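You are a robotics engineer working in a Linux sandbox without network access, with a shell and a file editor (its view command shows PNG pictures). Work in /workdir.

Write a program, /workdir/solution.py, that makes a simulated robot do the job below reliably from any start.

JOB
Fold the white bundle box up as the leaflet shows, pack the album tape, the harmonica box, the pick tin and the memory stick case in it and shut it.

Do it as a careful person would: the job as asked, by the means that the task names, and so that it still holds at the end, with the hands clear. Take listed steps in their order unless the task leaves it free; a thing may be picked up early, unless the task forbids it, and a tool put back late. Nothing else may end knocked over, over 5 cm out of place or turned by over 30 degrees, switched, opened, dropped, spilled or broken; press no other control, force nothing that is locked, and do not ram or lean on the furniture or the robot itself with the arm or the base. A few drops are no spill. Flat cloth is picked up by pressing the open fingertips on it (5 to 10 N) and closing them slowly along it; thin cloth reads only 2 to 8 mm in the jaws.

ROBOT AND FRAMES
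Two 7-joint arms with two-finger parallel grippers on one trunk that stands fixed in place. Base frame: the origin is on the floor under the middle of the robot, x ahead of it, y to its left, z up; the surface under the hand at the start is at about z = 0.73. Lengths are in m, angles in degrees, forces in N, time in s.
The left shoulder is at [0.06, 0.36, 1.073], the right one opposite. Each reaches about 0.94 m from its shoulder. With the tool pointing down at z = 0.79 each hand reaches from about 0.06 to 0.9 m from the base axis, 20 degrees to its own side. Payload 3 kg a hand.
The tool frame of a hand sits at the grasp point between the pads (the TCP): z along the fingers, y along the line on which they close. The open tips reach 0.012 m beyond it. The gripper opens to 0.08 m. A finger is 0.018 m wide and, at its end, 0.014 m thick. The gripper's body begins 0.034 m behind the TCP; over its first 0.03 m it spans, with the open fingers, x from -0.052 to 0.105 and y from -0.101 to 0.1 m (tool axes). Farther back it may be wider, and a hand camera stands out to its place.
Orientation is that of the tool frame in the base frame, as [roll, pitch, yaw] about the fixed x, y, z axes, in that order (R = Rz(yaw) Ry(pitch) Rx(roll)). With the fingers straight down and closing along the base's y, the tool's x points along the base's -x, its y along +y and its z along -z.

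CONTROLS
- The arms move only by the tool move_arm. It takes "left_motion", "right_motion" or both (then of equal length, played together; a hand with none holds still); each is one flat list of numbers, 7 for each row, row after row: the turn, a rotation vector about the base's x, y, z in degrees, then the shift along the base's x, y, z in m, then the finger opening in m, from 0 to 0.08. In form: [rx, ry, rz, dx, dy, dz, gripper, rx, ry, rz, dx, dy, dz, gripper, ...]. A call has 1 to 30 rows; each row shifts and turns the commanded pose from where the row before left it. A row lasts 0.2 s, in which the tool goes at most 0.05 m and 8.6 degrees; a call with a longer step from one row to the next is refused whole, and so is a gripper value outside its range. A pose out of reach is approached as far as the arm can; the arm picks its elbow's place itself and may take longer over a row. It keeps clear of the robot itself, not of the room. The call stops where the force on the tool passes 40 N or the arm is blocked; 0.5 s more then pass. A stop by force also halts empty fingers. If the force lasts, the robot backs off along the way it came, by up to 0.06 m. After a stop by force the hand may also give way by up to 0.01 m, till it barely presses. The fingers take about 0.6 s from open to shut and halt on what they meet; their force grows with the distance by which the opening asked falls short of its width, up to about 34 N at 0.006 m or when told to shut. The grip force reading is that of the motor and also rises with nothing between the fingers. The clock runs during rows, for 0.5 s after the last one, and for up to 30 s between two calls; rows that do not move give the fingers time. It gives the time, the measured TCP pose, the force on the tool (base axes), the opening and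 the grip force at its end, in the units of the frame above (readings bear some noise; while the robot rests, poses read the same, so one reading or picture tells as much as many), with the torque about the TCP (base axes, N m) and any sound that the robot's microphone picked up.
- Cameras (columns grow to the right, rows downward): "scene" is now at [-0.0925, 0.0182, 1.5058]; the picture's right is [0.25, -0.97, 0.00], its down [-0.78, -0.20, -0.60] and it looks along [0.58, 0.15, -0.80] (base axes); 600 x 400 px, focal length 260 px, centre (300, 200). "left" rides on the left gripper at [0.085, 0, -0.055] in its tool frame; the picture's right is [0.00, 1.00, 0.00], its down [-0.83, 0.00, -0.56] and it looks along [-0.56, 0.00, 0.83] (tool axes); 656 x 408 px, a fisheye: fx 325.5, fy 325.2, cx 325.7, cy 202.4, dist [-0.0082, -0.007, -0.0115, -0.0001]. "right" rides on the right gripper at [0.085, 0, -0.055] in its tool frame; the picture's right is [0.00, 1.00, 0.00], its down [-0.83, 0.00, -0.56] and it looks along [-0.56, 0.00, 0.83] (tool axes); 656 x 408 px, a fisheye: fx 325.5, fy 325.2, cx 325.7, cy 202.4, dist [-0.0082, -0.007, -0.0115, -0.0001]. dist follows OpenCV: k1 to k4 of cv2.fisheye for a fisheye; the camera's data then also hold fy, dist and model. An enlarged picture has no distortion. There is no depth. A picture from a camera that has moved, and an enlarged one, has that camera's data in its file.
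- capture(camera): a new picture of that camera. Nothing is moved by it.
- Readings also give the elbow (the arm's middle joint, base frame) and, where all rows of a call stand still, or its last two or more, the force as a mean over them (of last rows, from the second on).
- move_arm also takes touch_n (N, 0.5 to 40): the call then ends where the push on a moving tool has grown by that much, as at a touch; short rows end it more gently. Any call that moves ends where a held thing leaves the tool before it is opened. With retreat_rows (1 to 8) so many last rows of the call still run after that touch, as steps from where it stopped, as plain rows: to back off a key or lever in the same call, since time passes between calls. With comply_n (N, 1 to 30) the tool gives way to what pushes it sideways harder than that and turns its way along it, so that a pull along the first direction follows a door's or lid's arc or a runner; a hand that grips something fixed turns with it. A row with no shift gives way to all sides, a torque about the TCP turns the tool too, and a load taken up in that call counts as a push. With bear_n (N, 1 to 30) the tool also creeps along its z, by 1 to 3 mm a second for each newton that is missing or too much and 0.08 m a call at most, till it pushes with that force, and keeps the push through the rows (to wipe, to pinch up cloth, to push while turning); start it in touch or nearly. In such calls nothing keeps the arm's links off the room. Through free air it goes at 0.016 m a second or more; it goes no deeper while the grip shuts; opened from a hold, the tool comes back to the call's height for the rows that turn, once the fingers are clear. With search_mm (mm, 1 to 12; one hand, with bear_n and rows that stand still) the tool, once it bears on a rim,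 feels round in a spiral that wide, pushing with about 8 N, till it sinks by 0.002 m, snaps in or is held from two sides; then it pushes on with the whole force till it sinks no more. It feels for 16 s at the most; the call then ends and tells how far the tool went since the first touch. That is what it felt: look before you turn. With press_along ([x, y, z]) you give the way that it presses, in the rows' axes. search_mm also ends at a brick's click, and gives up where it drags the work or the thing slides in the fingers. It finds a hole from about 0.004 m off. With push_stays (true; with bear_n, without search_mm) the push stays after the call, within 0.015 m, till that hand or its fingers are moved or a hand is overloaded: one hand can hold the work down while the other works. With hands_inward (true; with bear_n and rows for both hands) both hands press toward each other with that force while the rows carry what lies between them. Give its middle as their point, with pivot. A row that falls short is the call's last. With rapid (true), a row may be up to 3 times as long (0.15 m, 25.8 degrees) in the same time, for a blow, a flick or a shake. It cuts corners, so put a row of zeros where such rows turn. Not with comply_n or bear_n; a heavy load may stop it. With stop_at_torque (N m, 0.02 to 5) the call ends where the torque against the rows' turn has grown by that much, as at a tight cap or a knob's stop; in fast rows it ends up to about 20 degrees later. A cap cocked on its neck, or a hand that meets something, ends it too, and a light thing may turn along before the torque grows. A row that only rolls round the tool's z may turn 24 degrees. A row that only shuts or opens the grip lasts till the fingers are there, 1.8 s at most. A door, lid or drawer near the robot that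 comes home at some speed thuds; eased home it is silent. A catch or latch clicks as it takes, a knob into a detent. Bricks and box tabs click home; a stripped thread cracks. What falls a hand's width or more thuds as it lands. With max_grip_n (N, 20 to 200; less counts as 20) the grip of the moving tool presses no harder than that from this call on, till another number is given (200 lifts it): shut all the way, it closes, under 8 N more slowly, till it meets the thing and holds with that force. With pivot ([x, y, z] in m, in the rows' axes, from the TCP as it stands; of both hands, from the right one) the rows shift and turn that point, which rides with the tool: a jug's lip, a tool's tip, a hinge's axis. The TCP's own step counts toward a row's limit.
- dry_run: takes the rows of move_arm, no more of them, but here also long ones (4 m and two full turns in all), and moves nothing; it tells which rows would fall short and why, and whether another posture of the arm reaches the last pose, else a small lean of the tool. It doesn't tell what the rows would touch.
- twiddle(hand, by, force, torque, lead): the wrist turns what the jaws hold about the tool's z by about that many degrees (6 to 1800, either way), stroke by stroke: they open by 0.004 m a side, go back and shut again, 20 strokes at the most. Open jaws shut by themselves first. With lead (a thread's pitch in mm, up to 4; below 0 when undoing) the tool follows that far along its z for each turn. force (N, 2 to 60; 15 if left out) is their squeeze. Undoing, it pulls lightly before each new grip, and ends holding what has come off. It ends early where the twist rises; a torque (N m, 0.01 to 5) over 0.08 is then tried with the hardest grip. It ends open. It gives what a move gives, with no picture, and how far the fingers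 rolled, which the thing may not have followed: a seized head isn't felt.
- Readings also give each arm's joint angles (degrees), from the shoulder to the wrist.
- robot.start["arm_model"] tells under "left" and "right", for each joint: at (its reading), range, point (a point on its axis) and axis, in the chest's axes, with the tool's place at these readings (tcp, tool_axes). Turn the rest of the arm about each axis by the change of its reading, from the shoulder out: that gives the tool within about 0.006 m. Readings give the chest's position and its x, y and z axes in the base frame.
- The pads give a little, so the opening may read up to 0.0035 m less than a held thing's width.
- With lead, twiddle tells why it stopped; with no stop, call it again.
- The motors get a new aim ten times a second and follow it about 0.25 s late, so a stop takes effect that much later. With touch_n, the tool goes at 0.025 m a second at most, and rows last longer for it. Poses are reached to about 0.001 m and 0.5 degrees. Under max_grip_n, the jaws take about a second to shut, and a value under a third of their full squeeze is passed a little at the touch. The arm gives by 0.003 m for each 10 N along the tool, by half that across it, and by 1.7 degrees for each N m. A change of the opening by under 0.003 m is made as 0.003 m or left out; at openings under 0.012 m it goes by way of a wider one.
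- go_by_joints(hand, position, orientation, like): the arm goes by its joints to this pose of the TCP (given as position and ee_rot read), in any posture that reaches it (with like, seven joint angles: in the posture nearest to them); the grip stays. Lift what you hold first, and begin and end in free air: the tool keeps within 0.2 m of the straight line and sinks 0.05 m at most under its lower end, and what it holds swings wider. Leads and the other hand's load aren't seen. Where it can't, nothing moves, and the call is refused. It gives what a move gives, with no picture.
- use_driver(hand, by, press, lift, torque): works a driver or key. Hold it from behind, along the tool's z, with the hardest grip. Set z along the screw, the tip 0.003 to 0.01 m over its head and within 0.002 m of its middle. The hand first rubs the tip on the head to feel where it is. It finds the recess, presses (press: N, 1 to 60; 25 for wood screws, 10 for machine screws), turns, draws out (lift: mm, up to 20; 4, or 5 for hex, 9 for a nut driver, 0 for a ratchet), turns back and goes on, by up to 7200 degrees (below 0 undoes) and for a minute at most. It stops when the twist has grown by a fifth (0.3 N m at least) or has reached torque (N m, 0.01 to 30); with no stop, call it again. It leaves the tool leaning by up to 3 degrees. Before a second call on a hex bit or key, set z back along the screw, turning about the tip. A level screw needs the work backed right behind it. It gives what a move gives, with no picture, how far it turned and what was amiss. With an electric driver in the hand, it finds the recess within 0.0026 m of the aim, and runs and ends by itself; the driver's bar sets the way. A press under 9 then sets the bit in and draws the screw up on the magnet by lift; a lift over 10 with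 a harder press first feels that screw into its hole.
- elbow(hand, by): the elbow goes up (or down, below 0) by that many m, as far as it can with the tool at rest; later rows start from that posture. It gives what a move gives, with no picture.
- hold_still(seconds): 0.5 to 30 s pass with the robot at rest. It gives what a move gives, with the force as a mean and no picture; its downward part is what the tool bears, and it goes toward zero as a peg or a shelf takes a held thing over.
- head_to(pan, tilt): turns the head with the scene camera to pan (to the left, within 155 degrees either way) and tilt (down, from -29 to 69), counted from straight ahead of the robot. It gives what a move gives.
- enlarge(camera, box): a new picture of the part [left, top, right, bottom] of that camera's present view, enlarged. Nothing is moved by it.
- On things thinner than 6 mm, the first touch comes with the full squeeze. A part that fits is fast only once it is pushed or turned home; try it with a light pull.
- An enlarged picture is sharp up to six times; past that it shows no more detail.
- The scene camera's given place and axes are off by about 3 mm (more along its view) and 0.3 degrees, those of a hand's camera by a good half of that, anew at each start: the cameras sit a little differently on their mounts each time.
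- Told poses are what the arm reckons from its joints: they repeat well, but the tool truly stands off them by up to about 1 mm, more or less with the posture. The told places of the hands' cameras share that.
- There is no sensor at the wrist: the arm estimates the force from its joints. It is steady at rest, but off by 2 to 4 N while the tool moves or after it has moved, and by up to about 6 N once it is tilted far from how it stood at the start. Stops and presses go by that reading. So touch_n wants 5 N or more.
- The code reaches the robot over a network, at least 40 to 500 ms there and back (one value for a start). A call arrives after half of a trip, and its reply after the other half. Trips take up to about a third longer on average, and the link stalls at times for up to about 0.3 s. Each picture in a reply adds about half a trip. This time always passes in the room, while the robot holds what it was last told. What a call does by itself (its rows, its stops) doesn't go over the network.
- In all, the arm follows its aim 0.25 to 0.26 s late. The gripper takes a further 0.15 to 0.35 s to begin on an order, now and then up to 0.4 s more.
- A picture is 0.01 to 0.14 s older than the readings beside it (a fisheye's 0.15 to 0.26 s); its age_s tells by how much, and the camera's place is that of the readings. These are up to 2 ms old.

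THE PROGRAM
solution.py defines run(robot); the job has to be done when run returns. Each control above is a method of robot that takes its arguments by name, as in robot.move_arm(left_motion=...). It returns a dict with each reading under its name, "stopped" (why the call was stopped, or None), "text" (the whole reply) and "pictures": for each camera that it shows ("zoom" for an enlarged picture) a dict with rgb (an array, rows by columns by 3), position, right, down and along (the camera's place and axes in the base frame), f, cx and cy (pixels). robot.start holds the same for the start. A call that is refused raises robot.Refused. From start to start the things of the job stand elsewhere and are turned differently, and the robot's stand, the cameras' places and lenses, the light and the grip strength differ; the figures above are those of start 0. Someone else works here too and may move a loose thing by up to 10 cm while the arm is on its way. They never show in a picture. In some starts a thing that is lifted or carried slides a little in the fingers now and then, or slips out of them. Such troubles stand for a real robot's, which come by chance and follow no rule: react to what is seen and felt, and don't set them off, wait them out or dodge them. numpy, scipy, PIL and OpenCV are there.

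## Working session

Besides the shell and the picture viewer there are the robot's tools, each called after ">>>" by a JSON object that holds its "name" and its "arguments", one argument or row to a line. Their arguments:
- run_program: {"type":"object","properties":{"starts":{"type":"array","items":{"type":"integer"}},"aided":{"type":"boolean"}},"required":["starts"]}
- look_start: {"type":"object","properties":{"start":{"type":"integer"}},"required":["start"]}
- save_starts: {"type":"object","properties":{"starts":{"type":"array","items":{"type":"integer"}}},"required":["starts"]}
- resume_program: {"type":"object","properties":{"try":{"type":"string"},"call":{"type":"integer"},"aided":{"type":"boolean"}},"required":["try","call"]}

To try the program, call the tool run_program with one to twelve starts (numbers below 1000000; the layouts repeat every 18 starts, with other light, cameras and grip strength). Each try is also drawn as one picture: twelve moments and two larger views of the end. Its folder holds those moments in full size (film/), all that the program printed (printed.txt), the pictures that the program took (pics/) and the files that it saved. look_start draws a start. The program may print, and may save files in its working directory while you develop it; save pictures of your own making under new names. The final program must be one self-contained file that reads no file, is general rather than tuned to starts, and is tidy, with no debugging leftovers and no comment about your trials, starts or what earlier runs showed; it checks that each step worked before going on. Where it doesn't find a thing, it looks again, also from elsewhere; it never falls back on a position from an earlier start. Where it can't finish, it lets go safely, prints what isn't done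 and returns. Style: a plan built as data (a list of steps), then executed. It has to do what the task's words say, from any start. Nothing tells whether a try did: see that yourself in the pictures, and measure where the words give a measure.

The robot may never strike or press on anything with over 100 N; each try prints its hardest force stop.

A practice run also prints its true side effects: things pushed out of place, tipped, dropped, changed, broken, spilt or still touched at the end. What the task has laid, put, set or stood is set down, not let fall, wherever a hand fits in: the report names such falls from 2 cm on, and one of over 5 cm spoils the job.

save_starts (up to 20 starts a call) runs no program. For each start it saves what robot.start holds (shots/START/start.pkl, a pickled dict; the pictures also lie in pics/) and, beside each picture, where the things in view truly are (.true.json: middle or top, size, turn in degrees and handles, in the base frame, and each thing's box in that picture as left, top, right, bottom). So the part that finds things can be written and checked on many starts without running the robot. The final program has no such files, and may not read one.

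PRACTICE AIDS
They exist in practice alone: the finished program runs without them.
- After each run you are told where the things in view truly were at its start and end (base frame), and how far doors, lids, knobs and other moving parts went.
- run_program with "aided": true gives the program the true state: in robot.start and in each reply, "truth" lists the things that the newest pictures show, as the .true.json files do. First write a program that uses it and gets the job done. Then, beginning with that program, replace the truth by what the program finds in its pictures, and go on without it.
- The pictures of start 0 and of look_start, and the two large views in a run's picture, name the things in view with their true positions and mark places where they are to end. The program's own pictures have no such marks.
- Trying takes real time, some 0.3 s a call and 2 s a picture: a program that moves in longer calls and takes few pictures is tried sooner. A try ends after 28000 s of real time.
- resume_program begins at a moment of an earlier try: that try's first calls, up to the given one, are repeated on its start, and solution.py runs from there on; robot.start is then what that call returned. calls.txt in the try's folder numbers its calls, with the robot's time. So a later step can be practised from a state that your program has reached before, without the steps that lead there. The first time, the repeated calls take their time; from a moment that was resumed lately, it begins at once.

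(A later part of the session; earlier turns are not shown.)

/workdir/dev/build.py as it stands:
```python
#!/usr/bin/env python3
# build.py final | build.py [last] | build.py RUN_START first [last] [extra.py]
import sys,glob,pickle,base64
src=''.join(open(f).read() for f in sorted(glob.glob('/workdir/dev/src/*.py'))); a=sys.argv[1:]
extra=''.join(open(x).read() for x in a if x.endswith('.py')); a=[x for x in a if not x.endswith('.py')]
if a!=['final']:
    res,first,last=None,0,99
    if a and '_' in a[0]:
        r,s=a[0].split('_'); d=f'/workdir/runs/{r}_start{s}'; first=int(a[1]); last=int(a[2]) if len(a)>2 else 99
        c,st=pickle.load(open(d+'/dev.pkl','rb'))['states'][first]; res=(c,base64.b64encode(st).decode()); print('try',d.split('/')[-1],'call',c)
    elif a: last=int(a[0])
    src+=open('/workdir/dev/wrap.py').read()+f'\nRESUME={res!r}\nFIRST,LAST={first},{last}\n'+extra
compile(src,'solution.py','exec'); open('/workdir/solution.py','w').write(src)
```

>>> {"name": "resume_program", "arguments": {
  "try": "126_start216",
  "call": 251,
  "aided": true
}}

```text
start 216: the program ran to its end; ended at 556 s after 82 calls; force stops 0; side effects: none; picture: runs/132_start216/film.png
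truly, at the start (base frame, m): white bundle box middle [0.558, 0.235, 0.731], turned 19.0 degrees; album tape middle [0.609, -0.096, 0.773], turned -91.0 degrees; white bundle box inside top [0.558, 0.237, 0.733], turned 19.0 degrees; harmonica box middle [0.519, -0.093, 0.751], turned -91.0 degrees; pick tin middle [0.435, -0.041, 0.748], turned -91.0 degrees; memory stick case middle [0.433, -0.136, 0.747], turned -91.0 degrees; bundle goods board middle [0.514, -0.093, 0.742], turned -91.0 degrees; white bundle box front wall middle [0.595, 0.129, 0.731], turned to -0.0 degrees (shut 90.0, open 0.0); white bundle box right side middle [0.683, 0.278, 0.731], turned to 0.0 degrees (shut 90.0, open 0.0); white bundle box wall top middle [0.604, 0.101, 0.731], turned to -0.0 degrees (shut 90.0, open 0.0); white bundle box right front ear middle [0.719, 0.171, 0.731], turned to -0.0 degrees (shut 90.0, open 0.0); white bundle box inner wall middle [0.613, 0.075, 0.731], turned to -0.0 degrees (shut 90.0, open 0.0); box leaflet middle [0.872, 0.237, 0.863], turned -86.0 degrees; white bundle box back wall middle [0.522, 0.341, 0.731], turned to -0.0 degrees (shut 90.0, open 0.0); white bundle box left side middle [0.433, 0.192, 0.731], turned to 0.0 degrees (shut 90.0, open 0.0); white bundle box right back ear middle [0.647, 0.383, 0.731], turned to 0.0 degrees (shut 90.0, open 0.0)
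truly, at the end (base frame, m): white bundle box middle [0.513, 0.138, 0.731], turned 5.0 degrees; album tape middle [0.479, 0.117, 0.741], turned -175.0 degrees; white bundle box inside top [0.513, 0.139, 0.733], turned 5.0 degrees; harmonica box middle [0.475, 0.187, 0.745], turned -175.0 degrees; pick tin middle [0.566, 0.186, 0.742], turned -73.0 degrees; memory stick case middle [0.574, 0.117, 0.741], turned 6.0 degrees; white bundle box lid flap middle [0.488, 0.393, 0.88], turned to 56.5 degrees (shut 90.0, open 0.0); white bundle box wall top middle [0.521, 0.054, 0.783], turned to 87.0 degrees (shut 90.0, open 0.0); white bundle box right side middle [0.619, 0.148, 0.757], turned to 89.0 degrees (shut 90.0, open 0.0); white bundle box right front ear middle [0.598, 0.062, 0.758], turned to 89.6 degrees (shut 90.0, open 0.0); white bundle box inner wall middle [0.52, 0.058, 0.758], turned to 92.2 degrees (shut 90.0, open 0.0); white bundle box front wall middle [0.521, 0.051, 0.757], turned to 89.4 degrees (shut 90.0, open 0.0); white bundle box right back ear middle [0.583, 0.23, 0.757], turned to 86.6 degrees (shut 90.0, open 0.0); white bundle box lid middle [0.494, 0.331, 0.809], turned to 4.8 degrees (shut 90.0, open 0.0); white bundle box right lid wing middle [0.594, 0.331, 0.827], turned to 97.8 degrees (shut 90.0, open 0.0); white bundle box left front ear middle [0.444, 0.047, 0.757], turned to 89.6 degrees (shut 90.0, open 0.0)
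truly, parts that move: white bundle box front wall turns from 90 (shut) to 0 (open) degrees: -0 at the start, -0.1 to 91 on the way, 89.4 at the end; white bundle box right side turns from 90 (shut) to 0 (open) degrees: 0 at the start, 0 to 135.9 on the way, 89 at the end; white bundle box wall top turns from 90 (shut) to 0 (open) degrees: -0 at the start, -0 to 97.4 on the way, 87 at the end; white bundle box right front ear turns from 90 (shut) to 0 (open) degrees: -0 at the start, -2 to 172 on the way, 89.6 at the end; white bundle box inner wall turns from 90 (shut) to 0 (open) degrees: -0 at the start, -0 to 112.1 on the way, 92.2 at the end; white bundle box back wall turns from 90 (shut) to 0 (open) degrees: -0 at the start, -0.2 to 33.8 on the way, 32.9 at the end; white bundle box left side turns from 90 (shut) to 0 (open) degrees: 0 at the start, 0 to 140.8 on the way, 89.8 at the end; white bundle box right back ear turns from 90 (shut) to 0 (open) degrees: 0 at the start, -2.1 to 162.9 on the way, 86.6 at the end
END ns=90 fs=89 nfe=90 ffe=90 nbe=85 fbe=87 front=89 top=87 inner=92 back=33 lid=5 nw=90 fw=98 flap=56
```

```bash
cd /workdir; sed -E 's/ l p\[[^]]*\] f\[[^]]*\] g[0-9./]+//' runs/132_start216/log.txt | cut -c1-190 | head -90
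```

```text
== 30 pack the album tape (call 251)
   252 move t424.8 r p[  77.2 -241.6  181.1] f[-1.1 -0.1  0.3] g38.6/0 
   FIT 253 album right score 1.03 w17 fl9 jump 1 err [0.  0.  0.5] yaw -1 tilt 90 1.9s
   254 move t428.1 r p[  77.3 -241.6  131.2] f[ 0.6 -0.1  0.2] g38.6/0 
   FIT 255 album right score 1.01 w17 fl9 jump 1 err [-1.  -0.   0.5] yaw -1 tilt 90 1.9s
   256 move t433.1 r p[  40.2 -101.5  251.6] f[0.4 0.4 0.3] g60.2/0 
   FIT 257 album right score 1.55 w17 fl9 jump 1 err [-1.  -0.   0.5] yaw 0 tilt 90 2.3s
   258 move t438.5 r p[  76.3 -240.1  111.4] f[-0.7  0.7  1. ] g39.2/0 
   FIT 259 album right score 1.35 w17 fl9 jump 1 err [ 0.  -0.7  0.5] yaw -2 tilt 90 2.3s
   260 move t443.5 r p[  75.7 -240.8   72. ] f[-0.4  0.6  0.5] g39.2/0 
   261 move t445.3 r p[  75.6 -241.6   72.5] f[-0.6  1.7  1.7] g16.5/37 
   262 move t446.7 r p[  74.7 -241.6  133.7] f[-0.7  0.1 -1. ] g16.5/37 
   MOVED 263 album tape [-86. 245.   0.] -82.0
   263 move t449.5 r p[  9.1  11.4 134.1] f[ 0.3 -1.1  0.3] g16.5/38 
   LOOK n258-8 d0.4 0s 265 err 1.7 -1.6 yaw 5.3/5
   HELD slid -4 true [-0.5 -0.6 32.4] 91
   267 move t451.1 r p[  0.4   9.3 132.3] f[ 0.  -0.8  0.1] g16.5/37 
   268 move t454.6 r p[  0.7 -10.9  65.7] f[-0.4  1.2  2.1] g16.5/38 
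   MOVED 269 album tape [  1. -13.  -5.] -1.0
   269 move t456.6 r p[  0.4 -10.1  65.2] f[-0.5  0.8  0.2] g69.7/0 
   270 move t458.3 r p[  1.  -21.1  46.4] f[-0.3  0.6  3.3] g69.4/0 
   271 move t459.4 r p[  0.6 -11.7  91.4] f[-0.9 -0.4  0.5] g69.7/0 
   272 move t460.8 r p[-33.3  64.   92.1] f[-0.6  0.3  1.7] g0.0/34 
   273 move t463.9 r p[-33.9  63.7  29.5] f[-0.9 -0.   0.9] g0.0/34 
   274 move t465.9 r p[-33.6  25.8  27.9] f[-1.5  0.7  0. ] g0.0/34 
   275 move t467.2 r p[-34.3  30.7 112.1] f[0.1 0.4 1.3] g0.0/34 
   276 move t468.4 r p[-33.3 -19.6 132.2] f[-0.1  0.7  0. ] g59.7/0 
   FIT 277 album right score 1.02 w69 fl3 jump 9 err [-0.3 -0.5  0.5] yaw -0 tilt 0 2.3s
   278 move t472.5 r p[ 73.3 -20.6  92.8] f[-1.2  0.8  1.1] g29.7/0 
   279 move t475.6 r p[ 73.1 -20.7  30.2] f[ 0.9 -0.2  1.3] g29.7/0 
   MOVED 280 album tape [-40.   1.   0.] -5.0
   280 move t477.8 r p[ 29.  -20.5  28.5] f[0.4 0.1 1.3] g29.7/0 
   281 move t479.1 r p[ 34.7 -21.3 113.5] f[0.2 0.5 0. ] g29.7/0 
   STRAY 281 right False [-0.2 -2.   3.5] 1
   282 move t480.3 r p[-33.4 -19.8 133.3] f[0.2 0.8 0.2] g59.7/0 
   STRAY 282 right False [-0.2 -1.8  3.3] 1
   FIT 283 album right score 1.02 w69 fl3 jump 39 err [-1.2 -0.4  0.5] yaw 1 tilt 0 2.1s
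== 31 pack the harmonica box (call 283)
   284 move t485.5 r p[ -11.1 -230.5  148.4] f[-0.3 -0.2 -0.7] g55.9/0 
   STRAY 284 right False [-0.5 -0.3  3.9] 1
   FIT 285 harmo right score 1.91 w34 fl9 jump 2 err [0. 0. 0.] yaw 0 tilt 0 1.0s
   286 move t488.0 r p[ -13.8 -229.9   78.6] f[-1.2  0.3  1.4] g55.9/0 
   STRAY 286 right False [-1.3 -0.9  4.1] 2
   FIT 287 harmo right score 2.05 w34 fl9 jump 0 err [0. 0. 0.] yaw 0 tilt 0 1.0s
   288 move t491.8 r p[ -13.1 -230.4   35.8] f[-0.8 -0.   0. ] g55.9/0 
   STRAY 288 right False [-0.5 -1.4  3.3] 1
   289 move t493.9 r p[ -13.1 -230.5   35.9] f[-0.6 -0.2 -0.3] g33.2/44 
   STRAY 289 right False [-0.5 -1.5  3.4] 1
   290 move t495.3 r p[ -13.4 -230.4   97.7] f[ 0.1  0.4 -0.5] g33.2/44 
   STRAY 290 right False [-0.8 -1.4  3.2] 1
   MOVED 291 harmonica box [ -2. 285.  -1.] -84.0
   291 move t498.2 r p[ 8.3 53.4 97. ] f[-0.8 -0.6  0.8] g33.2/44 
   LOOK n174-1 d0.4 0s 293 err 1.4 1.6 yaw 5.1/5
   HELD slid -1 true [-0.9 -0.7  9.5] 0
   MOVED 295 harmonica box [-42.  -4.  -2.] -1.0
   295 move t500.1 r p[-33.9  53.2  96.3] f[-1.   1.1 -0.6] g33.2/44 
   296 move t503.4 r p[-33.7  53.5  30.1] f[-0.6  0.9  0.4] g33.2/43 
   297 move t505.0 r p[-33.6  53.3  30.1] f[-0.3  0.7  0.9] g41.3/0 
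   298 move t507.1 r p[-34.3  53.2 135.4] f[-1.7 -0.3  0. ] g41.3/0 
   FIT 299 harmo right score 1.68 w34 fl3 jump 1 err [-0.3  0.3  0. ] yaw -0 tilt 0 1.0s
== 32 pack the pick tin (call 299)
   300 move t510.6 r p[ -88.7 -171.9  147.5] f[0.2 0.1 0.5] g72.4/0 
   FIT 301 pick  right score 1.50 w50 fl9 jump 4 err [-1.  1.  0.] yaw 0 tilt 0 0.1s
   302 move t512.3 r p[ -91.5 -169.    76.9] f[-0.8 -0.1  1.2] g72.4/0 
   FIT 303 pick  right score 1.84 w50 fl9 jump 2 err [1. 0. 0.] yaw 0 tilt 0 0.1s
   304 move t515.3 r p[ -92.4 -171.4   32.2] f[-1.3  0.6  1.1] g72.4/0 
   305 move t517.5 r p[ -92.4 -171.3   32. ] f[-1.3  0.8  1. ] g48.9/35 
   306 move t518.8 r p[ -93.1 -171.1   94.4] f[-0.7 -0.  -0.2] g48.9/35 
   MOVED 307 pick tin [130. 227.   0.] 17.0
   307 move t521.6 r p[56.8 43.6 94.7] f[-1.4  0.4  0.5] g48.9/35 
   LOOK n179-10 d0.4 0s 309 err 1.3 1.7 yaw 5.1/5
   310 move t523.0 r p[56.3 43.7 92.4] f[-1.  -0.   0.7] g48.9/35 
   311 move t526.4 r p[56.  43.5 26.5] f[-0.1  0.3  0.8] g48.9/34 
   312 move t527.9 r p[56.  43.5 26.6] f[-0.1  0.2  1.3] g56.7/0 
   313 move t530.1 r p[ 56.   43.1 131.9] f[-0.4 -0.4 -1.3] g56.7/0 
   FIT 314 pick  right score 1.70 w50 fl3 jump 2 err [-0.3  0.6  0. ] yaw 0 tilt 0 0.1s
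== 33 pack the memory stick case (call 314)
   315 move t533.1 r p[-101.  -265.4  147.6] f[-0.6  0.2  0.6] g59.7/0 
   FIT 316 memor right score 1.70 w38 fl9 jump 2 err [0.  0.  0.5] yaw -1 tilt 0 0.4s
   317 move t535.2 r p[-102.4 -265.6   76.7] f[0.2 1.1 0.7] g59.7/0 
   FIT 318 memor right score 1.80 w38 fl9 jump 1 err [-1.  -0.   0.5] yaw -1 tilt 0 0.5s
   319 move t538.7 r p[-103.2 -265.2   32.6] f[-0.9  0.4  1.8] g59.7/0 
   320 move t540.8 r p[-103.3 -265.    32.4] f[-0.7  0.4  1.9] g36.7/35 
   321 move t542.2 r p[-103.8 -264.9   93.7] f[ 0.3  0.1 -0.9] g36.7/35 
   MOVED 322 memory stick case [136. 288.   1.] 97.0
   322 move t545.4 r p[59.3  9.3 94.9] f[-0.5  0.1 -0.8] g36.7/34 
   STRAY 322 right False [-0.6 -0.8  3.9] 1
   LOOK n186-13 d0.5 1s 324 err 1.5 1.6 yaw 5.1/5
   HELD slid -1 true [-1.4 -0.7  5.1] 0
   MOVED 326 memory stick case [  3. -34.  -2.] 0.0
```

```bash
cd /workdir/dev; python3 build.py final; cp ../solution.py final_v3.py; rm -rf src_v3; cp -r src src_v3; cat chk.py | head -30; python3 chk.py; awk 'length>120{print FILENAME": "FNR}' ../solution.py; wc ../solution.py
```

```text
import sys; sys.path.insert(0,'/workdir/dev')
from kin import *
from xbase import *
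PL=[(425,275),(450,190),(490,80),(535,310),(560,255),(530,150)]
Q0={'left':[-70,40,80,140,-15,45,0],'right':[35,25,15,115,0,45,-40]}
def solve(h,pose,O,B,sw):
    p=O+B.apply(pose[0]); R=(B*pose[1]).as_matrix(); best=None
    for j in(0,-120,100):
        q,n=ik(h,p,R,Q0[h][:6]+[j],sw)
        if best is None or n<best[1]: best=(q,n)
        if n<.5: break
    return best
def check(name,L,Rr,swl=40,swr=0,yaw=0,pl=PL,verbose=False):
    out=[]
    for x,y in pl:
        O=np.array([x,y,730.]); B=rot('z',yaw)
        ql,nl=solve('left',L,O,B,swl); qr,nr=solve('right',Rr,O,B,swr)
        g=gap(spheres('left',ql,L[2]),spheres('right',qr,Rr[2]))
        m=[min(np.min(q-np.array(M[h]['range'])[:,0]),np.min(np.array(M[h]['range'])[:,1]-q)) for h,q in(('left',ql),('right',qr))]
        out.append(f"{g[0]}{':'+g[1]+'-'+g[2] if g[0]<30 else ''}"+(' L!' if nl>.5 else f' l{m[0]:.0f}' if m[0]<12 else '')+(' R!' if nr>.5 else f' r{m[1]:.0f}' if m[1]<12 or qr[3]<45 else ''))
        if verbose: print(np.round(ql),np.round(qr))
    print(name.ljust(22),' | '.join(out))
 1558  9348 77384 ../solution.py
```

>>> {"name": "run_program", "arguments": {
  "starts": [228,229,230,231,232,233,234,235,236,237,238,239]
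}}

```text
start 228: the program ran to its end; ended at 614 s after 347 calls; force stops 0; side effects: none; picture: runs/133_start228/film.png
truly, at the start (base frame, m): white bundle box middle [0.576, 0.251, 0.731], turned 30.0 degrees; album tape middle [0.553, -0.226, 0.773], turned -174.0 degrees; white bundle box inside top [0.575, 0.253, 0.733], turned 30.0 degrees; harmonica box middle [0.543, -0.136, 0.751], turned -174.0 degrees; pick tin middle [0.585, -0.047, 0.748], turned -174.0 degrees; memory stick case middle [0.49, -0.056, 0.747], turned -174.0 degrees; bundle goods board middle [0.543, -0.131, 0.742], turned -174.0 degrees; white bundle box left back ear middle [0.406, 0.282, 0.731], turned to 0.0 degrees (shut 90.0, open 0.0); white bundle box back wall middle [0.52, 0.348, 0.731], turned to -0.0 degrees (shut 90.0, open 0.0); white bundle box left side middle [0.461, 0.185, 0.731], turned to 0.0 degrees (shut 90.0, open 0.0); white bundle box left lid wing middle [0.359, 0.383, 0.731], turned to 0.0 degrees (shut 90.0, open 0.0); white bundle box lid middle [0.467, 0.441, 0.731], turned to -0.0 degrees (shut 90.0, open 0.0); white bundle box right back ear middle [0.635, 0.414, 0.731], turned to 0.0 degrees (shut 90.0, open 0.0); white bundle box left front ear middle [0.518, 0.088, 0.731], turned to -0.0 degrees (shut 90.0, open 0.0); white bundle box front wall middle [0.632, 0.154, 0.731], turned to -0.0 degrees (shut 90.0, open 0.0); white bundle box right side middle [0.69, 0.317, 0.731], turned to 0.0 degrees (shut 90.0, open 0.0)
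truly, at the end (base frame, m): white bundle box wall top middle [0.535, 0.054, 0.783], turned to 80.6 degrees (shut 90.0, open 0.0); white bundle box lid middle [0.527, 0.144, 0.781], turned to 93.5 degrees (shut 90.0, open 0.0); white bundle box back wall middle [0.52, 0.225, 0.757], turned to 87.7 degrees (shut 90.0, open 0.0); white bundle box front wall middle [0.535, 0.051, 0.757], turned to 89.5 degrees (shut 90.0, open 0.0); white bundle box inner wall middle [0.535, 0.058, 0.759], turned to 98.5 degrees (shut 90.0, open 0.0); white bundle box lid flap middle [0.534, 0.062, 0.758], turned to 86.3 degrees (shut 90.0, open 0.0); white bundle box left back ear middle [0.443, 0.214, 0.757], turned to 89.5 degrees (shut 90.0, open 0.0); bundle goods board middle [0.543, -0.132, 0.742], turned -174.0 degrees; white bundle box left front ear middle [0.458, 0.048, 0.757], turned to 89.6 degrees (shut 90.0, open 0.0); white bundle box left lid wing middle [0.426, 0.133, 0.761], turned to 90.7 degrees (shut 90.0, open 0.0); white bundle box right side middle [0.634, 0.147, 0.757], turned to 89.4 degrees (shut 90.0, open 0.0); white bundle box left side middle [0.422, 0.128, 0.757], turned to 89.9 degrees (shut 90.0, open 0.0); box leaflet middle [0.871, 0.269, 0.863], turned -91.0 degrees
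truly, parts that move: white bundle box left back ear turns from 90 (shut) to 0 (open) degrees: 0 at the start, -13.4 to 158.4 on the way, 89.5 at the end; white bundle box back wall turns from 90 (shut) to 0 (open) degrees: -0 at the start, -0.1 to 90.5 on the way, 87.7 at the end; white bundle box left side turns from 90 (shut) to 0 (open) degrees: 0 at the start, -0.1 to 142.3 on the way, 89.9 at the end; white bundle box left lid wing turns from 90 (shut) to 0 (open) degrees: 0 at the start, -0.4 to 157.8 on the way, 90.7 at the end; white bundle box lid turns from 90 (shut) to 0 (open) degrees: -0 at the start, -0.7 to 93.5 on the way, 93.5 at the end; white bundle box right back ear turns from 90 (shut) to 0 (open) degrees: 0 at the start, -3.7 to 164.5 on the way, 89.4 at the end; white bundle box left front ear turns from 90 (shut) to 0 (open) degrees: -0 at the start, -13.2 to 172 on the way, 89.6 at the end; white bundle box front wall turns from 90 (shut) to 0 (open) degrees: -0 at the start, -0.1 to 91.1 on the way, 89.5 at the end
The box is folded, packed and shut.

start 229: the program ran to its end; ended at 783 s after 351 calls; force stops 0; side effects: none; picture: runs/133_start229/film.png
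truly, at the start (base frame, m): white bundle box middle [0.508, 0.153, 0.731], turned 32.0 degrees; album tape middle [0.606, -0.226, 0.773], turned -92.0 degrees; white bundle box inside top [0.507, 0.155, 0.733], turned 32.0 degrees; harmonica box middle [0.516, -0.224, 0.751], turned -92.0 degrees; pick tin middle [0.433, -0.172, 0.748], turned -92.0 degrees; memory stick case middle [0.43, -0.267, 0.747], turned -92.0 degrees; white bundle box right side middle [0.62, 0.223, 0.731], turned to 0.0 degrees (shut 90.0, open 0.0); white bundle box front wall middle [0.567, 0.058, 0.731], turned to -0.0 degrees (shut 90.0, open 0.0); white bundle box right front ear middle [0.679, 0.127, 0.731], turned to -0.0 degrees (shut 90.0, open 0.0); box leaflet middle [0.804, 0.138, 0.863], turned -90.0 degrees; white bundle box wall top middle [0.582, 0.033, 0.731], turned to -0.0 degrees (shut 90.0, open 0.0); bundle goods board middle [0.511, -0.224, 0.742], turned -92.0 degrees; white bundle box inner wall middle [0.597, 0.009, 0.731], turned to -0.0 degrees (shut 90.0, open 0.0); white bundle box back wall middle [0.449, 0.249, 0.731], turned to -0.0 degrees (shut 90.0, open 0.0); white bundle box right back ear middle [0.562, 0.318, 0.731], turned to 0.0 degrees (shut 90.0, open 0.0); white bundle box left side middle [0.396, 0.084, 0.731], turned to 0.0 degrees (shut 90.0, open 0.0)
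truly, at the end (base frame, m): white bundle box wall top middle [0.521, -0.088, 0.783], turned to 88.3 degrees (shut 90.0, open 0.0); white bundle box lid middle [0.512, 0.002, 0.78], turned to 94.3 degrees (shut 90.0, open 0.0); white bundle box back wall middle [0.504, 0.083, 0.757], turned to 87.7 degrees (shut 90.0, open 0.0); bundle goods board middle [0.511, -0.224, 0.742], turned -92.0 degrees; white bundle box front wall middle [0.521, -0.091, 0.757], turned to 89.4 degrees (shut 90.0, open 0.0); white bundle box inner wall middle [0.52, -0.084, 0.758], turned to 90.9 degrees (shut 90.0, open 0.0); white bundle box lid flap middle [0.52, -0.079, 0.756], turned to 85.5 degrees (shut 90.0, open 0.0); white bundle box left back ear middle [0.426, 0.071, 0.757], turned to 89.5 degrees (shut 90.0, open 0.0); white bundle box left front ear middle [0.444, -0.095, 0.757], turned to 89.6 degrees (shut 90.0, open 0.0); white bundle box left lid wing middle [0.412, -0.01, 0.76], turned to 94.6 degrees (shut 90.0, open 0.0); white bundle box right side middle [0.619, 0.006, 0.757], turned to 89.6 degrees (shut 90.0, open 0.0); white bundle box left side middle [0.406, -0.015, 0.757], turned to 89.8 degrees (shut 90.0, open 0.0); box leaflet middle [0.804, 0.138, 0.863], turned -90.0 degrees
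truly, parts that move: white bundle box right side turns from 90 (shut) to 0 (open) degrees: 0 at the start, 0 to 137.1 on the way, 89.6 at the end; white bundle box front wall turns from 90 (shut) to 0 (open) degrees: -0 at the start, -0.1 to 91.1 on the way, 89.4 at the end; white bundle box right front ear turns from 90 (shut) to 0 (open) degrees: -0 at the start, -3.7 to 172 on the way, 89.6 at the end; white bundle box wall top turns from 90 (shut) to 0 (open) degrees: -0 at the start, -0 to 97.6 on the way, 88.3 at the end; white bundle box inner wall turns from 90 (shut) to 0 (open) degrees: -0 at the start, -0 to 111.8 on the way, 90.9 at the end; white bundle box back wall turns from 90 (shut) to 0 (open) degrees: -0 at the start, -0.1 to 90.5 on the way, 87.7 at the end; white bundle box right back ear turns from 90 (shut) to 0 (open) degrees: 0 at the start, -3.8 to 163.5 on the way, 89.5 at the end; white bundle box left side turns from 90 (shut) to 0 (open) degrees: 0 at the start, 0 to 141.7 on the way, 89.8 at the end
The box is folded, packed and shut.

start 230: the program ran to its end; ended at 703 s after 356 calls; force stops 0; side effects: none; picture: runs/133_start230/film.png
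truly, at the start (base frame, m): white bundle box middle [0.514, 0.218, 0.731], turned 2.0 degrees; album tape middle [0.64, -0.197, 0.773], turned -87.0 degrees; white bundle box inside top [0.514, 0.219, 0.733], turned 2.0 degrees; harmonica box middle [0.55, -0.202, 0.751], turned -87.0 degrees; pick tin middle [0.462, -0.156, 0.748], turned -87.0 degrees; memory stick case middle [0.467, -0.251, 0.747], turned -87.0 degrees; bundle goods board middle [0.545, -0.202, 0.742], turned -87.0 degrees; box leaflet middle [0.828, 0.207, 0.863], turned -93.0 degrees; white bundle box right side middle [0.646, 0.222, 0.731], turned to 0.0 degrees (shut 90.0, open 0.0); white bundle box right front ear middle [0.65, 0.11, 0.731], turned to -0.0 degrees (shut 90.0, open 0.0); white bundle box right back ear middle [0.642, 0.334, 0.731], turned to 0.0 degrees (shut 90.0, open 0.0); white bundle box front wall middle [0.518, 0.106, 0.731], turned to -0.0 degrees (shut 90.0, open 0.0); white bundle box back wall middle [0.51, 0.33, 0.731], turned to -0.0 degrees (shut 90.0, open 0.0); white bundle box wall top middle [0.519, 0.077, 0.731], turned to -0.0 degrees (shut 90.0, open 0.0); white bundle box inner wall middle [0.52, 0.048, 0.731], turned to -0.0 degrees (shut 90.0, open 0.0); white bundle box right lid wing middle [0.628, 0.444, 0.731], turned to 0.0 degrees (shut 90.0, open 0.0)
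truly, at the end (base frame, m): white bundle box middle [0.505, 0.025, 0.731], turned 5.0 degrees; white bundle box inside top [0.505, 0.027, 0.733], turned 5.0 degrees; white bundle box wall top middle [0.513, -0.058, 0.783], turned to 88.3 degrees (shut 90.0, open 0.0); white bundle box front wall middle [0.513, -0.061, 0.757], turned to 89.4 degrees (shut 90.0, open 0.0); white bundle box inner wall middle [0.512, -0.054, 0.758], turned to 90.9 degrees (shut 90.0, open 0.0); white bundle box left front ear middle [0.436, -0.065, 0.757], turned to 89.6 degrees (shut 90.0, open 0.0); white bundle box lid flap middle [0.512, -0.05, 0.755], turned to 85.1 degrees (shut 90.0, open 0.0); white bundle box lid middle [0.505, 0.032, 0.779], turned to 94.6 degrees (shut 90.0, open 0.0); bundle goods board middle [0.544, -0.202, 0.742], turned -87.0 degrees; white bundle box left lid wing middle [0.404, 0.021, 0.759], turned to 92.2 degrees (shut 90.0, open 0.0); white bundle box left side middle [0.399, 0.016, 0.757], turned to 90.2 degrees (shut 90.0, open 0.0); white bundle box right lid wing middle [0.604, 0.038, 0.759], turned to 97.0 degrees (shut 90.0, open 0.0); white bundle box right side middle [0.612, 0.034, 0.757], turned to 89.6 degrees (shut 90.0, open 0.0); white bundle box back wall middle [0.498, 0.112, 0.757], turned to 87.7 degrees (shut 90.0, open 0.0); white bundle box left back ear middle [0.421, 0.102, 0.757], turned to 89.5 degrees (shut 90.0, open 0.0); box leaflet middle [0.828, 0.207, 0.863], turned -93.0 degrees
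truly, parts that move: white bundle box right side turns from 90 (shut) to 0 (open) degrees: 0 at the start, 0 to 136.6 on the way, 89.6 at the end; white bundle box right front ear turns from 90 (shut) to 0 (open) degrees: -0 at the start, -3 to 172 on the way, 89.6 at the end; white bundle box right back ear turns from 90 (shut) to 0 (open) degrees: 0 at the start, -3.1 to 161 on the way, 89.6 at the end; white bundle box front wall turns from 90 (shut) to 0 (open) degrees: -0 at the start, -0.1 to 91 on the way, 89.4 at the end; white bundle box back wall turns from 90 (shut) to 0 (open) degrees: -0 at the start, -0.1 to 90.5 on the way, 87.7 at the end; white bundle box wall top turns from 90 (shut) to 0 (open) degrees: -0 at the start, -0 to 97.6 on the way, 88.3 at the end; white bundle box inner wall turns from 90 (shut) to 0 (open) degrees: -0 at the start, -0 to 111.9 on the way, 90.9 at the end; white bundle box right lid wing turns from 90 (shut) to 0 (open) degrees: 0 at the start, 0 to 166.7 on the way, 97 at the end
The box is folded, packed and shut.

start 231: the program ran to its end; ended at 671 s after 358 calls; force stops 0; side effects: none; picture: runs/133_start231/film.png
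truly, at the start (base frame, m): white bundle box middle [0.521, 0.223, 0.731], turned 8.0 degrees; album tape middle [0.452, -0.217, 0.773], turned -180.0 degrees; white bundle box inside top [0.521, 0.225, 0.733], turned 8.0 degrees; harmonica box middle [0.452, -0.127, 0.751], turned -180.0 degrees; pick tin middle [0.502, -0.042, 0.748], turned -180.0 degrees; memory stick case middle [0.407, -0.042, 0.747], turned -180.0 degrees; bundle goods board middle [0.452, -0.122, 0.742], turned -180.0 degrees; white bundle box back wall middle [0.507, 0.334, 0.731], turned to -0.0 degrees (shut 90.0, open 0.0); white bundle box right side middle [0.652, 0.24, 0.731], turned to 0.0 degrees (shut 90.0, open 0.0); white bundle box right back ear middle [0.637, 0.351, 0.731], turned to 0.0 degrees (shut 90.0, open 0.0); white bundle box front wall middle [0.536, 0.112, 0.731], turned to -0.0 degrees (shut 90.0, open 0.0); white bundle box left side middle [0.39, 0.205, 0.731], turned to 0.0 degrees (shut 90.0, open 0.0); white bundle box wall top middle [0.54, 0.083, 0.731], turned to -0.0 degrees (shut 90.0, open 0.0); white bundle box left back ear middle [0.376, 0.316, 0.731], turned to 0.0 degrees (shut 90.0, open 0.0); box leaflet middle [0.803, 0.289, 0.863], turned -94.0 degrees; white bundle box right front ear middle [0.667, 0.129, 0.731], turned to -0.0 degrees (shut 90.0, open 0.0)
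truly, at the end (base frame, m): white bundle box wall top middle [0.52, 0.055, 0.783], turned to 87.9 degrees (shut 90.0, open 0.0); white bundle box lid middle [0.512, 0.146, 0.78], turned to 94.0 degrees (shut 90.0, open 0.0); white bundle box back wall middle [0.505, 0.226, 0.757], turned to 87.7 degrees (shut 90.0, open 0.0); white bundle box front wall middle [0.52, 0.052, 0.757], turned to 89.4 degrees (shut 90.0, open 0.0); white bundle box inner wall middle [0.519, 0.059, 0.758], turned to 91.3 degrees (shut 90.0, open 0.0); white bundle box lid flap middle [0.519, 0.064, 0.756], turned to 85.8 degrees (shut 90.0, open 0.0); white bundle box left front ear middle [0.443, 0.049, 0.757], turned to 89.6 degrees (shut 90.0, open 0.0); bundle goods board middle [0.452, -0.122, 0.742], turned -180.0 degrees; white bundle box left lid wing middle [0.411, 0.134, 0.76], turned to 90.0 degrees (shut 90.0, open 0.0); white bundle box left side middle [0.407, 0.13, 0.757], turned to 90.0 degrees (shut 90.0, open 0.0); white bundle box right side middle [0.619, 0.148, 0.757], turned to 89.5 degrees (shut 90.0, open 0.0); box leaflet middle [0.803, 0.289, 0.863], turned -94.0 degrees
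truly, parts that move: white bundle box back wall turns from 90 (shut) to 0 (open) degrees: -0 at the start, -0.1 to 90.5 on the way, 87.7 at the end; white bundle box right side turns from 90 (shut) to 0 (open) degrees: 0 at the start, 0 to 137.9 on the way, 89.5 at the end; white bundle box right back ear turns from 90 (shut) to 0 (open) degrees: 0 at the start, -5 to 163.9 on the way, 89.7 at the end; white bundle box front wall turns from 90 (shut) to 0 (open) degrees: -0 at the start, -0.1 to 91.1 on the way, 89.4 at the end; white bundle box left side turns from 90 (shut) to 0 (open) degrees: 0 at the start, 0 to 142.2 on the way, 90 at the end; white bundle box wall top turns from 90 (shut) to 0 (open) degrees: -0 at the start, -0 to 97.2 on the way, 87.9 at the end; white bundle box left back ear turns from 90 (shut) to 0 (open) degrees: 0 at the start, -13.1 to 159.6 on the way, 89.5 at the end; white bundle box right front ear turns from 90 (shut) to 0 (open) degrees: -0 at the start, -4.9 to 171.8 on the way, 89.6 at the end
The box is folded, packed and shut.

start 232: the program ran to its end; ended at 617 s after 355 calls; force stops 0; side effects: none; picture: runs/133_start232/film.png
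truly, at the start (base frame, m): white bundle box middle [0.446, 0.137, 0.731], turned -15.0 degrees; album tape middle [0.573, -0.195, 0.773], turned -87.0 degrees; white bundle box inside top [0.446, 0.139, 0.733], turned -15.0 degrees; harmonica box middle [0.483, -0.2, 0.751], turned -87.0 degrees; pick tin middle [0.396, -0.154, 0.748], turned -87.0 degrees; memory stick case middle [0.4, -0.249, 0.747], turned -87.0 degrees; white bundle box right back ear middle [0.602, 0.211, 0.731], turned to 0.0 degrees (shut 90.0, open 0.0); bundle goods board middle [0.478, -0.2, 0.742], turned -87.0 degrees; white bundle box right side middle [0.574, 0.103, 0.731], turned to 0.0 degrees (shut 90.0, open 0.0); box leaflet middle [0.827, 0.139, 0.863], turned -87.0 degrees; white bundle box back wall middle [0.475, 0.246, 0.731], turned to -0.0 degrees (shut 90.0, open 0.0); white bundle box right lid wing middle [0.621, 0.321, 0.731], turned to 0.0 degrees (shut 90.0, open 0.0); white bundle box lid middle [0.503, 0.349, 0.731], turned to 0.0 degrees (shut 90.0, open 0.0); white bundle box right front ear middle [0.544, -0.005, 0.731], turned to -0.0 degrees (shut 90.0, open 0.0); white bundle box front wall middle [0.417, 0.029, 0.731], turned to -0.0 degrees (shut 90.0, open 0.0); white bundle box inner wall middle [0.402, -0.026, 0.731], turned to -0.0 degrees (shut 90.0, open 0.0)
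truly, at the end (base frame, m): white bundle box middle [0.517, 0.027, 0.731], turned 5.0 degrees; white bundle box wall top middle [0.525, -0.057, 0.783], turned to 88.0 degrees (shut 90.0, open 0.0); white bundle box lid middle [0.516, 0.034, 0.78], turned to 93.9 degrees (shut 90.0, open 0.0); white bundle box back wall middle [0.508, 0.114, 0.757], turned to 87.7 degrees (shut 90.0, open 0.0); white bundle box front wall middle [0.525, -0.06, 0.757], turned to 89.4 degrees (shut 90.0, open 0.0); white bundle box inner wall middle [0.524, -0.053, 0.758], turned to 91.2 degrees (shut 90.0, open 0.0); white bundle box lid flap middle [0.524, -0.048, 0.757], turned to 85.9 degrees (shut 90.0, open 0.0); bundle goods board middle [0.478, -0.2, 0.742], turned -87.0 degrees; white bundle box left back ear middle [0.431, 0.102, 0.757], turned to 89.5 degrees (shut 90.0, open 0.0); white bundle box left front ear middle [0.448, -0.064, 0.757], turned to 89.6 degrees (shut 90.0, open 0.0); white bundle box left lid wing middle [0.415, 0.021, 0.76], turned to 91.5 degrees (shut 90.0, open 0.0); white bundle box left side middle [0.411, 0.016, 0.757], turned to 90.0 degrees (shut 90.0, open 0.0); white bundle box right side middle [0.623, 0.037, 0.757], turned to 89.5 degrees (shut 90.0, open 0.0); box leaflet middle [0.827, 0.139, 0.863], turned -87.0 degrees
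truly, parts that move: white bundle box right back ear turns from 90 (shut) to 0 (open) degrees: 0 at the start, -3 to 164.4 on the way, 89.7 at the end; white bundle box right side turns from 90 (shut) to 0 (open) degrees: 0 at the start, 0 to 136.6 on the way, 89.5 at the end; white bundle box back wall turns from 90 (shut) to 0 (open) degrees: -0 at the start, -0.1 to 90.5 on the way, 87.7 at the end; white bundle box right lid wing turns from 90 (shut) to 0 (open) degrees: 0 at the start, 0 to 169.4 on the way, 99.1 at the end; white bundle box lid turns from 90 (shut) to 0 (open) degrees: 0 at the start, -0.7 to 93.9 on the way, 93.9 at the end; white bundle box right front ear turns from 90 (shut) to 0 (open) degrees: -0 at the start, -3 to 172 on the way, 89.6 at the end; white bundle box front wall turns from 90 (shut) to 0 (open) degrees: -0 at the start, -0.1 to 91 on the way, 89.4 at the end; white bundle box inner wall turns from 90 (shut) to 0 (open) degrees: -0 at the start, -0 to 109.4 on the way, 91.2 at the end
The box is folded, packed and shut.

start 233: the program ran to its end; ended at 600 s after 352 calls; force stops 0; side effects: none; picture: runs/133_start233/film.png
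truly, at the start (base frame, m): white bundle box middle [0.559, 0.189, 0.731], turned 19.0 degrees; album tape middle [0.688, -0.122, 0.773], turned -79.0 degrees; white bundle box inside top [0.558, 0.191, 0.733], turned 19.0 degrees; harmonica box middle [0.6, -0.139, 0.751], turned -79.0 degrees; pick tin middle [0.507, -0.106, 0.748], turned -79.0 degrees; memory stick case middle [0.525, -0.199, 0.747], turned -79.0 degrees; white bundle box back wall middle [0.521, 0.295, 0.731], turned to -0.0 degrees (shut 90.0, open 0.0); white bundle box right back ear middle [0.646, 0.339, 0.731], turned to 0.0 degrees (shut 90.0, open 0.0); white bundle box right side middle [0.683, 0.233, 0.731], turned to 0.0 degrees (shut 90.0, open 0.0); bundle goods board middle [0.595, -0.14, 0.742], turned -79.0 degrees; white bundle box lid middle [0.486, 0.396, 0.731], turned to -0.0 degrees (shut 90.0, open 0.0); white bundle box right lid wing middle [0.599, 0.44, 0.731], turned to 0.0 degrees (shut 90.0, open 0.0); white bundle box front wall middle [0.596, 0.083, 0.731], turned to -0.0 degrees (shut 90.0, open 0.0); white bundle box right front ear middle [0.72, 0.127, 0.731], turned to -0.0 degrees (shut 90.0, open 0.0); white bundle box left back ear middle [0.397, 0.251, 0.731], turned to 0.0 degrees (shut 90.0, open 0.0); white bundle box left side middle [0.434, 0.145, 0.731], turned to 0.0 degrees (shut 90.0, open 0.0)
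truly, at the end (base frame, m): white bundle box middle [0.527, 0.097, 0.731], turned 5.0 degrees; white bundle box wall top middle [0.535, 0.014, 0.783], turned to 88.2 degrees (shut 90.0, open 0.0); white bundle box lid middle [0.527, 0.104, 0.781], turned to 93.7 degrees (shut 90.0, open 0.0); white bundle box back wall middle [0.519, 0.184, 0.757], turned to 87.6 degrees (shut 90.0, open 0.0); white bundle box front wall middle [0.535, 0.01, 0.757], turned to 89.4 degrees (shut 90.0, open 0.0); white bundle box inner wall middle [0.535, 0.017, 0.758], turned to 91.0 degrees (shut 90.0, open 0.0); white bundle box lid flap middle [0.534, 0.022, 0.758], turned to 86.1 degrees (shut 90.0, open 0.0); white bundle box left back ear middle [0.442, 0.172, 0.757], turned to 89.5 degrees (shut 90.0, open 0.0); bundle goods board middle [0.594, -0.14, 0.742], turned -79.0 degrees; white bundle box left front ear middle [0.458, 0.006, 0.757], turned to 89.6 degrees (shut 90.0, open 0.0); white bundle box left lid wing middle [0.426, 0.091, 0.761], turned to 90.8 degrees (shut 90.0, open 0.0); white bundle box right side middle [0.634, 0.107, 0.757], turned to 89.5 degrees (shut 90.0, open 0.0); white bundle box left side middle [0.421, 0.087, 0.757], turned to 90.2 degrees (shut 90.0, open 0.0); box leaflet middle [0.918, 0.283, 0.863], turned -83.0 degrees
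truly, parts that move: white bundle box back wall turns from 90 (shut) to 0 (open) degrees: -0 at the start, -0.1 to 90.5 on the way, 87.6 at the end; white bundle box right back ear turns from 90 (shut) to 0 (open) degrees: 0 at the start, -1.6 to 162.7 on the way, 89.6 at the end; white bundle box right side turns from 90 (shut) to 0 (open) degrees: 0 at the start, 0 to 135.5 on the way, 89.5 at the end; white bundle box lid turns from 90 (shut) to 0 (open) degrees: -0 at the start, -0.7 to 93.7 on the way, 93.7 at the end; white bundle box right lid wing turns from 90 (shut) to 0 (open) degrees: 0 at the start, 0 to 167.4 on the way, 98 at the end; white bundle box front wall turns from 90 (shut) to 0 (open) degrees: -0 at the start, -0.1 to 91.1 on the way, 89.4 at the end; white bundle box right front ear turns from 90 (shut) to 0 (open) degrees: -0 at the start, -1.5 to 170.5 on the way, 89.6 at the end; white bundle box left back ear turns from 90 (shut) to 0 (open) degrees: 0 at the start, -9.8 to 158.6 on the way, 89.5 at the end
pack the album tape: stopped in row 4 (right hand): the held thing left the tool; the commanded pose is now the measured one
The box is folded, packed and shut.

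start 234: the program ran to its end; ended at 719 s after 358 calls; force stops 0; side effects: none; picture: runs/133_start234/film.png
truly, at the start (base frame, m): white bundle box middle [0.558, 0.235, 0.731], turned 19.0 degrees; album tape middle [0.609, -0.096, 0.773], turned -91.0 degrees; white bundle box inside top [0.558, 0.236, 0.733], turned 19.0 degrees; harmonica box middle [0.519, -0.094, 0.751], turned -91.0 degrees; pick tin middle [0.435, -0.041, 0.748], turned -91.0 degrees; memory stick case middle [0.433, -0.136, 0.747], turned -91.0 degrees; white bundle box back wall middle [0.522, 0.341, 0.731], turned to -0.0 degrees (shut 90.0, open 0.0); white bundle box right back ear middle [0.647, 0.383, 0.731], turned to 0.0 degrees (shut 90.0, open 0.0); white bundle box left back ear middle [0.397, 0.298, 0.731], turned to 0.0 degrees (shut 90.0, open 0.0); white bundle box lid middle [0.487, 0.442, 0.731], turned to 0.0 degrees (shut 90.0, open 0.0); white bundle box right side middle [0.683, 0.278, 0.731], turned to 0.0 degrees (shut 90.0, open 0.0); white bundle box left side middle [0.433, 0.192, 0.731], turned to 0.0 degrees (shut 90.0, open 0.0); white bundle box front wall middle [0.595, 0.128, 0.731], turned to -0.0 degrees (shut 90.0, open 0.0); bundle goods board middle [0.514, -0.093, 0.742], turned -91.0 degrees; white bundle box right lid wing middle [0.602, 0.485, 0.731], turned to 0.0 degrees (shut 90.0, open 0.0); white bundle box left lid wing middle [0.371, 0.406, 0.731], turned to 0.0 degrees (shut 90.0, open 0.0)
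truly, at the end (base frame, m): white bundle box wall top middle [0.515, 0.052, 0.783], turned to 86.5 degrees (shut 90.0, open 0.0); white bundle box lid middle [0.507, 0.143, 0.78], turned to 93.8 degrees (shut 90.0, open 0.0); white bundle box back wall middle [0.501, 0.223, 0.757], turned to 87.7 degrees (shut 90.0, open 0.0); white bundle box front wall middle [0.515, 0.049, 0.757], turned to 89.4 degrees (shut 90.0, open 0.0); bundle goods board middle [0.514, -0.093, 0.742], turned -91.0 degrees; white bundle box inner wall middle [0.514, 0.056, 0.758], turned to 92.7 degrees (shut 90.0, open 0.0); white bundle box lid flap middle [0.514, 0.061, 0.757], turned to 86.0 degrees (shut 90.0, open 0.0); white bundle box left front ear middle [0.438, 0.046, 0.757], turned to 89.6 degrees (shut 90.0, open 0.0); white bundle box left lid wing middle [0.406, 0.132, 0.76], turned to 90.4 degrees (shut 90.0, open 0.0); white bundle box left side middle [0.402, 0.127, 0.757], turned to 90.1 degrees (shut 90.0, open 0.0); white bundle box right side middle [0.614, 0.144, 0.757], turned to 89.5 degrees (shut 90.0, open 0.0); box leaflet middle [0.872, 0.237, 0.863], turned -86.0 degrees
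truly, parts that move: white bundle box back wall turns from 90 (shut) to 0 (open) degrees: -0 at the start, -0.2 to 90.5 on the way, 87.7 at the end; white bundle box right back ear turns from 90 (shut) to 0 (open) degrees: 0 at the start, -1.9 to 162.8 on the way, 89.7 at the end; white bundle box left back ear turns from 90 (shut) to 0 (open) degrees: 0 at the start, -12.3 to 159.7 on the way, 89.5 at the end; white bundle box lid turns from 90 (shut) to 0 (open) degrees: 0 at the start, -0.7 to 93.8 on the way, 93.8 at the end; white bundle box right side turns from 90 (shut) to 0 (open) degrees: 0 at the start, 0 to 135.7 on the way, 89.5 at the end; white bundle box left side turns from 90 (shut) to 0 (open) degrees: 0 at the start, 0 to 141.8 on the way, 90.1 at the end; white bundle box front wall turns from 90 (shut) to 0 (open) degrees: -0 at the start, -0.1 to 91.1 on the way, 89.4 at the end; white bundle box right lid wing turns from 90 (shut) to 0 (open) degrees: 0 at the start, 0 to 167.3 on the way, 98.4 at the end
The box is folded, packed and shut.

start 235: the program ran to its end; ended at 610 s after 350 calls; force stops 0; side effects: none; picture: runs/133_start235/film.png
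truly, at the start (base frame, m): white bundle box middle [0.453, 0.217, 0.731], turned 16.0 degrees; album tape middle [0.547, -0.146, 0.773], turned -92.0 degrees; white bundle box inside top [0.453, 0.219, 0.733], turned 16.0 degrees; harmonica box middle [0.457, -0.143, 0.751], turned -92.0 degrees; pick tin middle [0.374, -0.091, 0.748], turned -92.0 degrees; memory stick case middle [0.371, -0.186, 0.747], turned -92.0 degrees; white bundle box right side middle [0.58, 0.254, 0.731], turned to 0.0 degrees (shut 90.0, open 0.0); box leaflet middle [0.773, 0.246, 0.863], turned -92.0 degrees; white bundle box right back ear middle [0.549, 0.361, 0.731], turned to 0.0 degrees (shut 90.0, open 0.0); white bundle box right front ear middle [0.612, 0.146, 0.731], turned to -0.0 degrees (shut 90.0, open 0.0); white bundle box back wall middle [0.422, 0.325, 0.731], turned to -0.0 degrees (shut 90.0, open 0.0); white bundle box front wall middle [0.485, 0.109, 0.731], turned to -0.0 degrees (shut 90.0, open 0.0); white bundle box wall top middle [0.493, 0.082, 0.731], turned to -0.0 degrees (shut 90.0, open 0.0); white bundle box inner wall middle [0.501, 0.054, 0.731], turned to -0.0 degrees (shut 90.0, open 0.0); white bundle box right lid wing middle [0.508, 0.465, 0.731], turned to 0.0 degrees (shut 90.0, open 0.0); white bundle box lid middle [0.392, 0.428, 0.731], turned to 0.0 degrees (shut 90.0, open 0.0)
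truly, at the end (base frame, m): white bundle box middle [0.518, 0.079, 0.731], turned 5.0 degrees; white bundle box wall top middle [0.526, -0.004, 0.783], turned to 88.7 degrees (shut 90.0, open 0.0); white bundle box lid middle [0.518, 0.086, 0.78], turned to 93.2 degrees (shut 90.0, open 0.0); white bundle box back wall middle [0.51, 0.166, 0.757], turned to 88.2 degrees (shut 90.0, open 0.0); white bundle box front wall middle [0.526, -0.007, 0.757], turned to 89.4 degrees (shut 90.0, open 0.0); white bundle box inner wall middle [0.525, 0.0, 0.758], turned to 90.5 degrees (shut 90.0, open 0.0); white bundle box lid flap middle [0.525, 0.004, 0.757], turned to 86.6 degrees (shut 90.0, open 0.0); bundle goods board middle [0.452, -0.143, 0.742], turned -92.0 degrees; white bundle box left front ear middle [0.449, -0.011, 0.757], turned to 89.6 degrees (shut 90.0, open 0.0); white bundle box left lid wing middle [0.417, 0.074, 0.761], turned to 91.1 degrees (shut 90.0, open 0.0); white bundle box left side middle [0.412, 0.07, 0.757], turned to 90.2 degrees (shut 90.0, open 0.0); white bundle box right side middle [0.625, 0.089, 0.757], turned to 89.4 degrees (shut 90.0, open 0.0); box leaflet middle [0.773, 0.246, 0.863], turned -92.0 degrees
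truly, parts that move: white bundle box right side turns from 90 (shut) to 0 (open) degrees: 0 at the start, 0 to 137.5 on the way, 89.4 at the end; white bundle box right back ear turns from 90 (shut) to 0 (open) degrees: 0 at the start, -4.5 to 164.2 on the way, 89.5 at the end; white bundle box right front ear turns from 90 (shut) to 0 (open) degrees: -0 at the start, -4.4 to 172 on the way, 89.6 at the end; white bundle box back wall turns from 90 (shut) to 0 (open) degrees: -0 at the start, -0.1 to 90.5 on the way, 88.2 at the end; white bundle box front wall turns from 90 (shut) to 0 (open) degrees: -0 at the start, -0.1 to 91.1 on the way, 89.4 at the end; white bundle box wall top turns from 90 (shut) to 0 (open) degrees: -0 at the start, -0 to 97.6 on the way, 88.7 at the end; white bundle box inner wall turns from 90 (shut) to 0 (open) degrees: -0 at the start, -0 to 110 on the way, 90.5 at the end; white bundle box right lid wing turns from 90 (shut) to 0 (open) degrees: 0 at the start, 0 to 167.3 on the way, 97.3 at the end
The box is folded, packed and shut.

start 236: the program ran to its end; ended at 706 s after 350 calls; force stops 0; side effects: none; picture: runs/133_start236/film.png
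truly, at the start (base frame, m): white bundle box middle [0.523, 0.122, 0.731], turned -2.0 degrees; album tape middle [0.591, -0.292, 0.773], turned -99.0 degrees; white bundle box inside top [0.523, 0.124, 0.733], turned -2.0 degrees; harmonica box middle [0.502, -0.277, 0.751], turned -99.0 degrees; pick tin middle [0.426, -0.214, 0.748], turned -99.0 degrees; memory stick case middle [0.411, -0.308, 0.747], turned -99.0 degrees; white bundle box left front ear middle [0.387, 0.014, 0.731], turned to -0.0 degrees (shut 90.0, open 0.0); white bundle box left side middle [0.391, 0.127, 0.731], turned to 0.0 degrees (shut 90.0, open 0.0); bundle goods board middle [0.497, -0.276, 0.742], turned -99.0 degrees; white bundle box front wall middle [0.519, 0.01, 0.731], turned to -0.0 degrees (shut 90.0, open 0.0); white bundle box wall top middle [0.518, -0.019, 0.731], turned to -0.0 degrees (shut 90.0, open 0.0); white bundle box inner wall middle [0.517, -0.048, 0.731], turned to -0.0 degrees (shut 90.0, open 0.0); white bundle box left back ear middle [0.396, 0.238, 0.731], turned to 0.0 degrees (shut 90.0, open 0.0); white bundle box back wall middle [0.528, 0.234, 0.731], turned to -0.0 degrees (shut 90.0, open 0.0); white bundle box right front ear middle [0.651, 0.004, 0.731], turned to -0.0 degrees (shut 90.0, open 0.0); white bundle box right side middle [0.655, 0.117, 0.731], turned to 0.0 degrees (shut 90.0, open 0.0)
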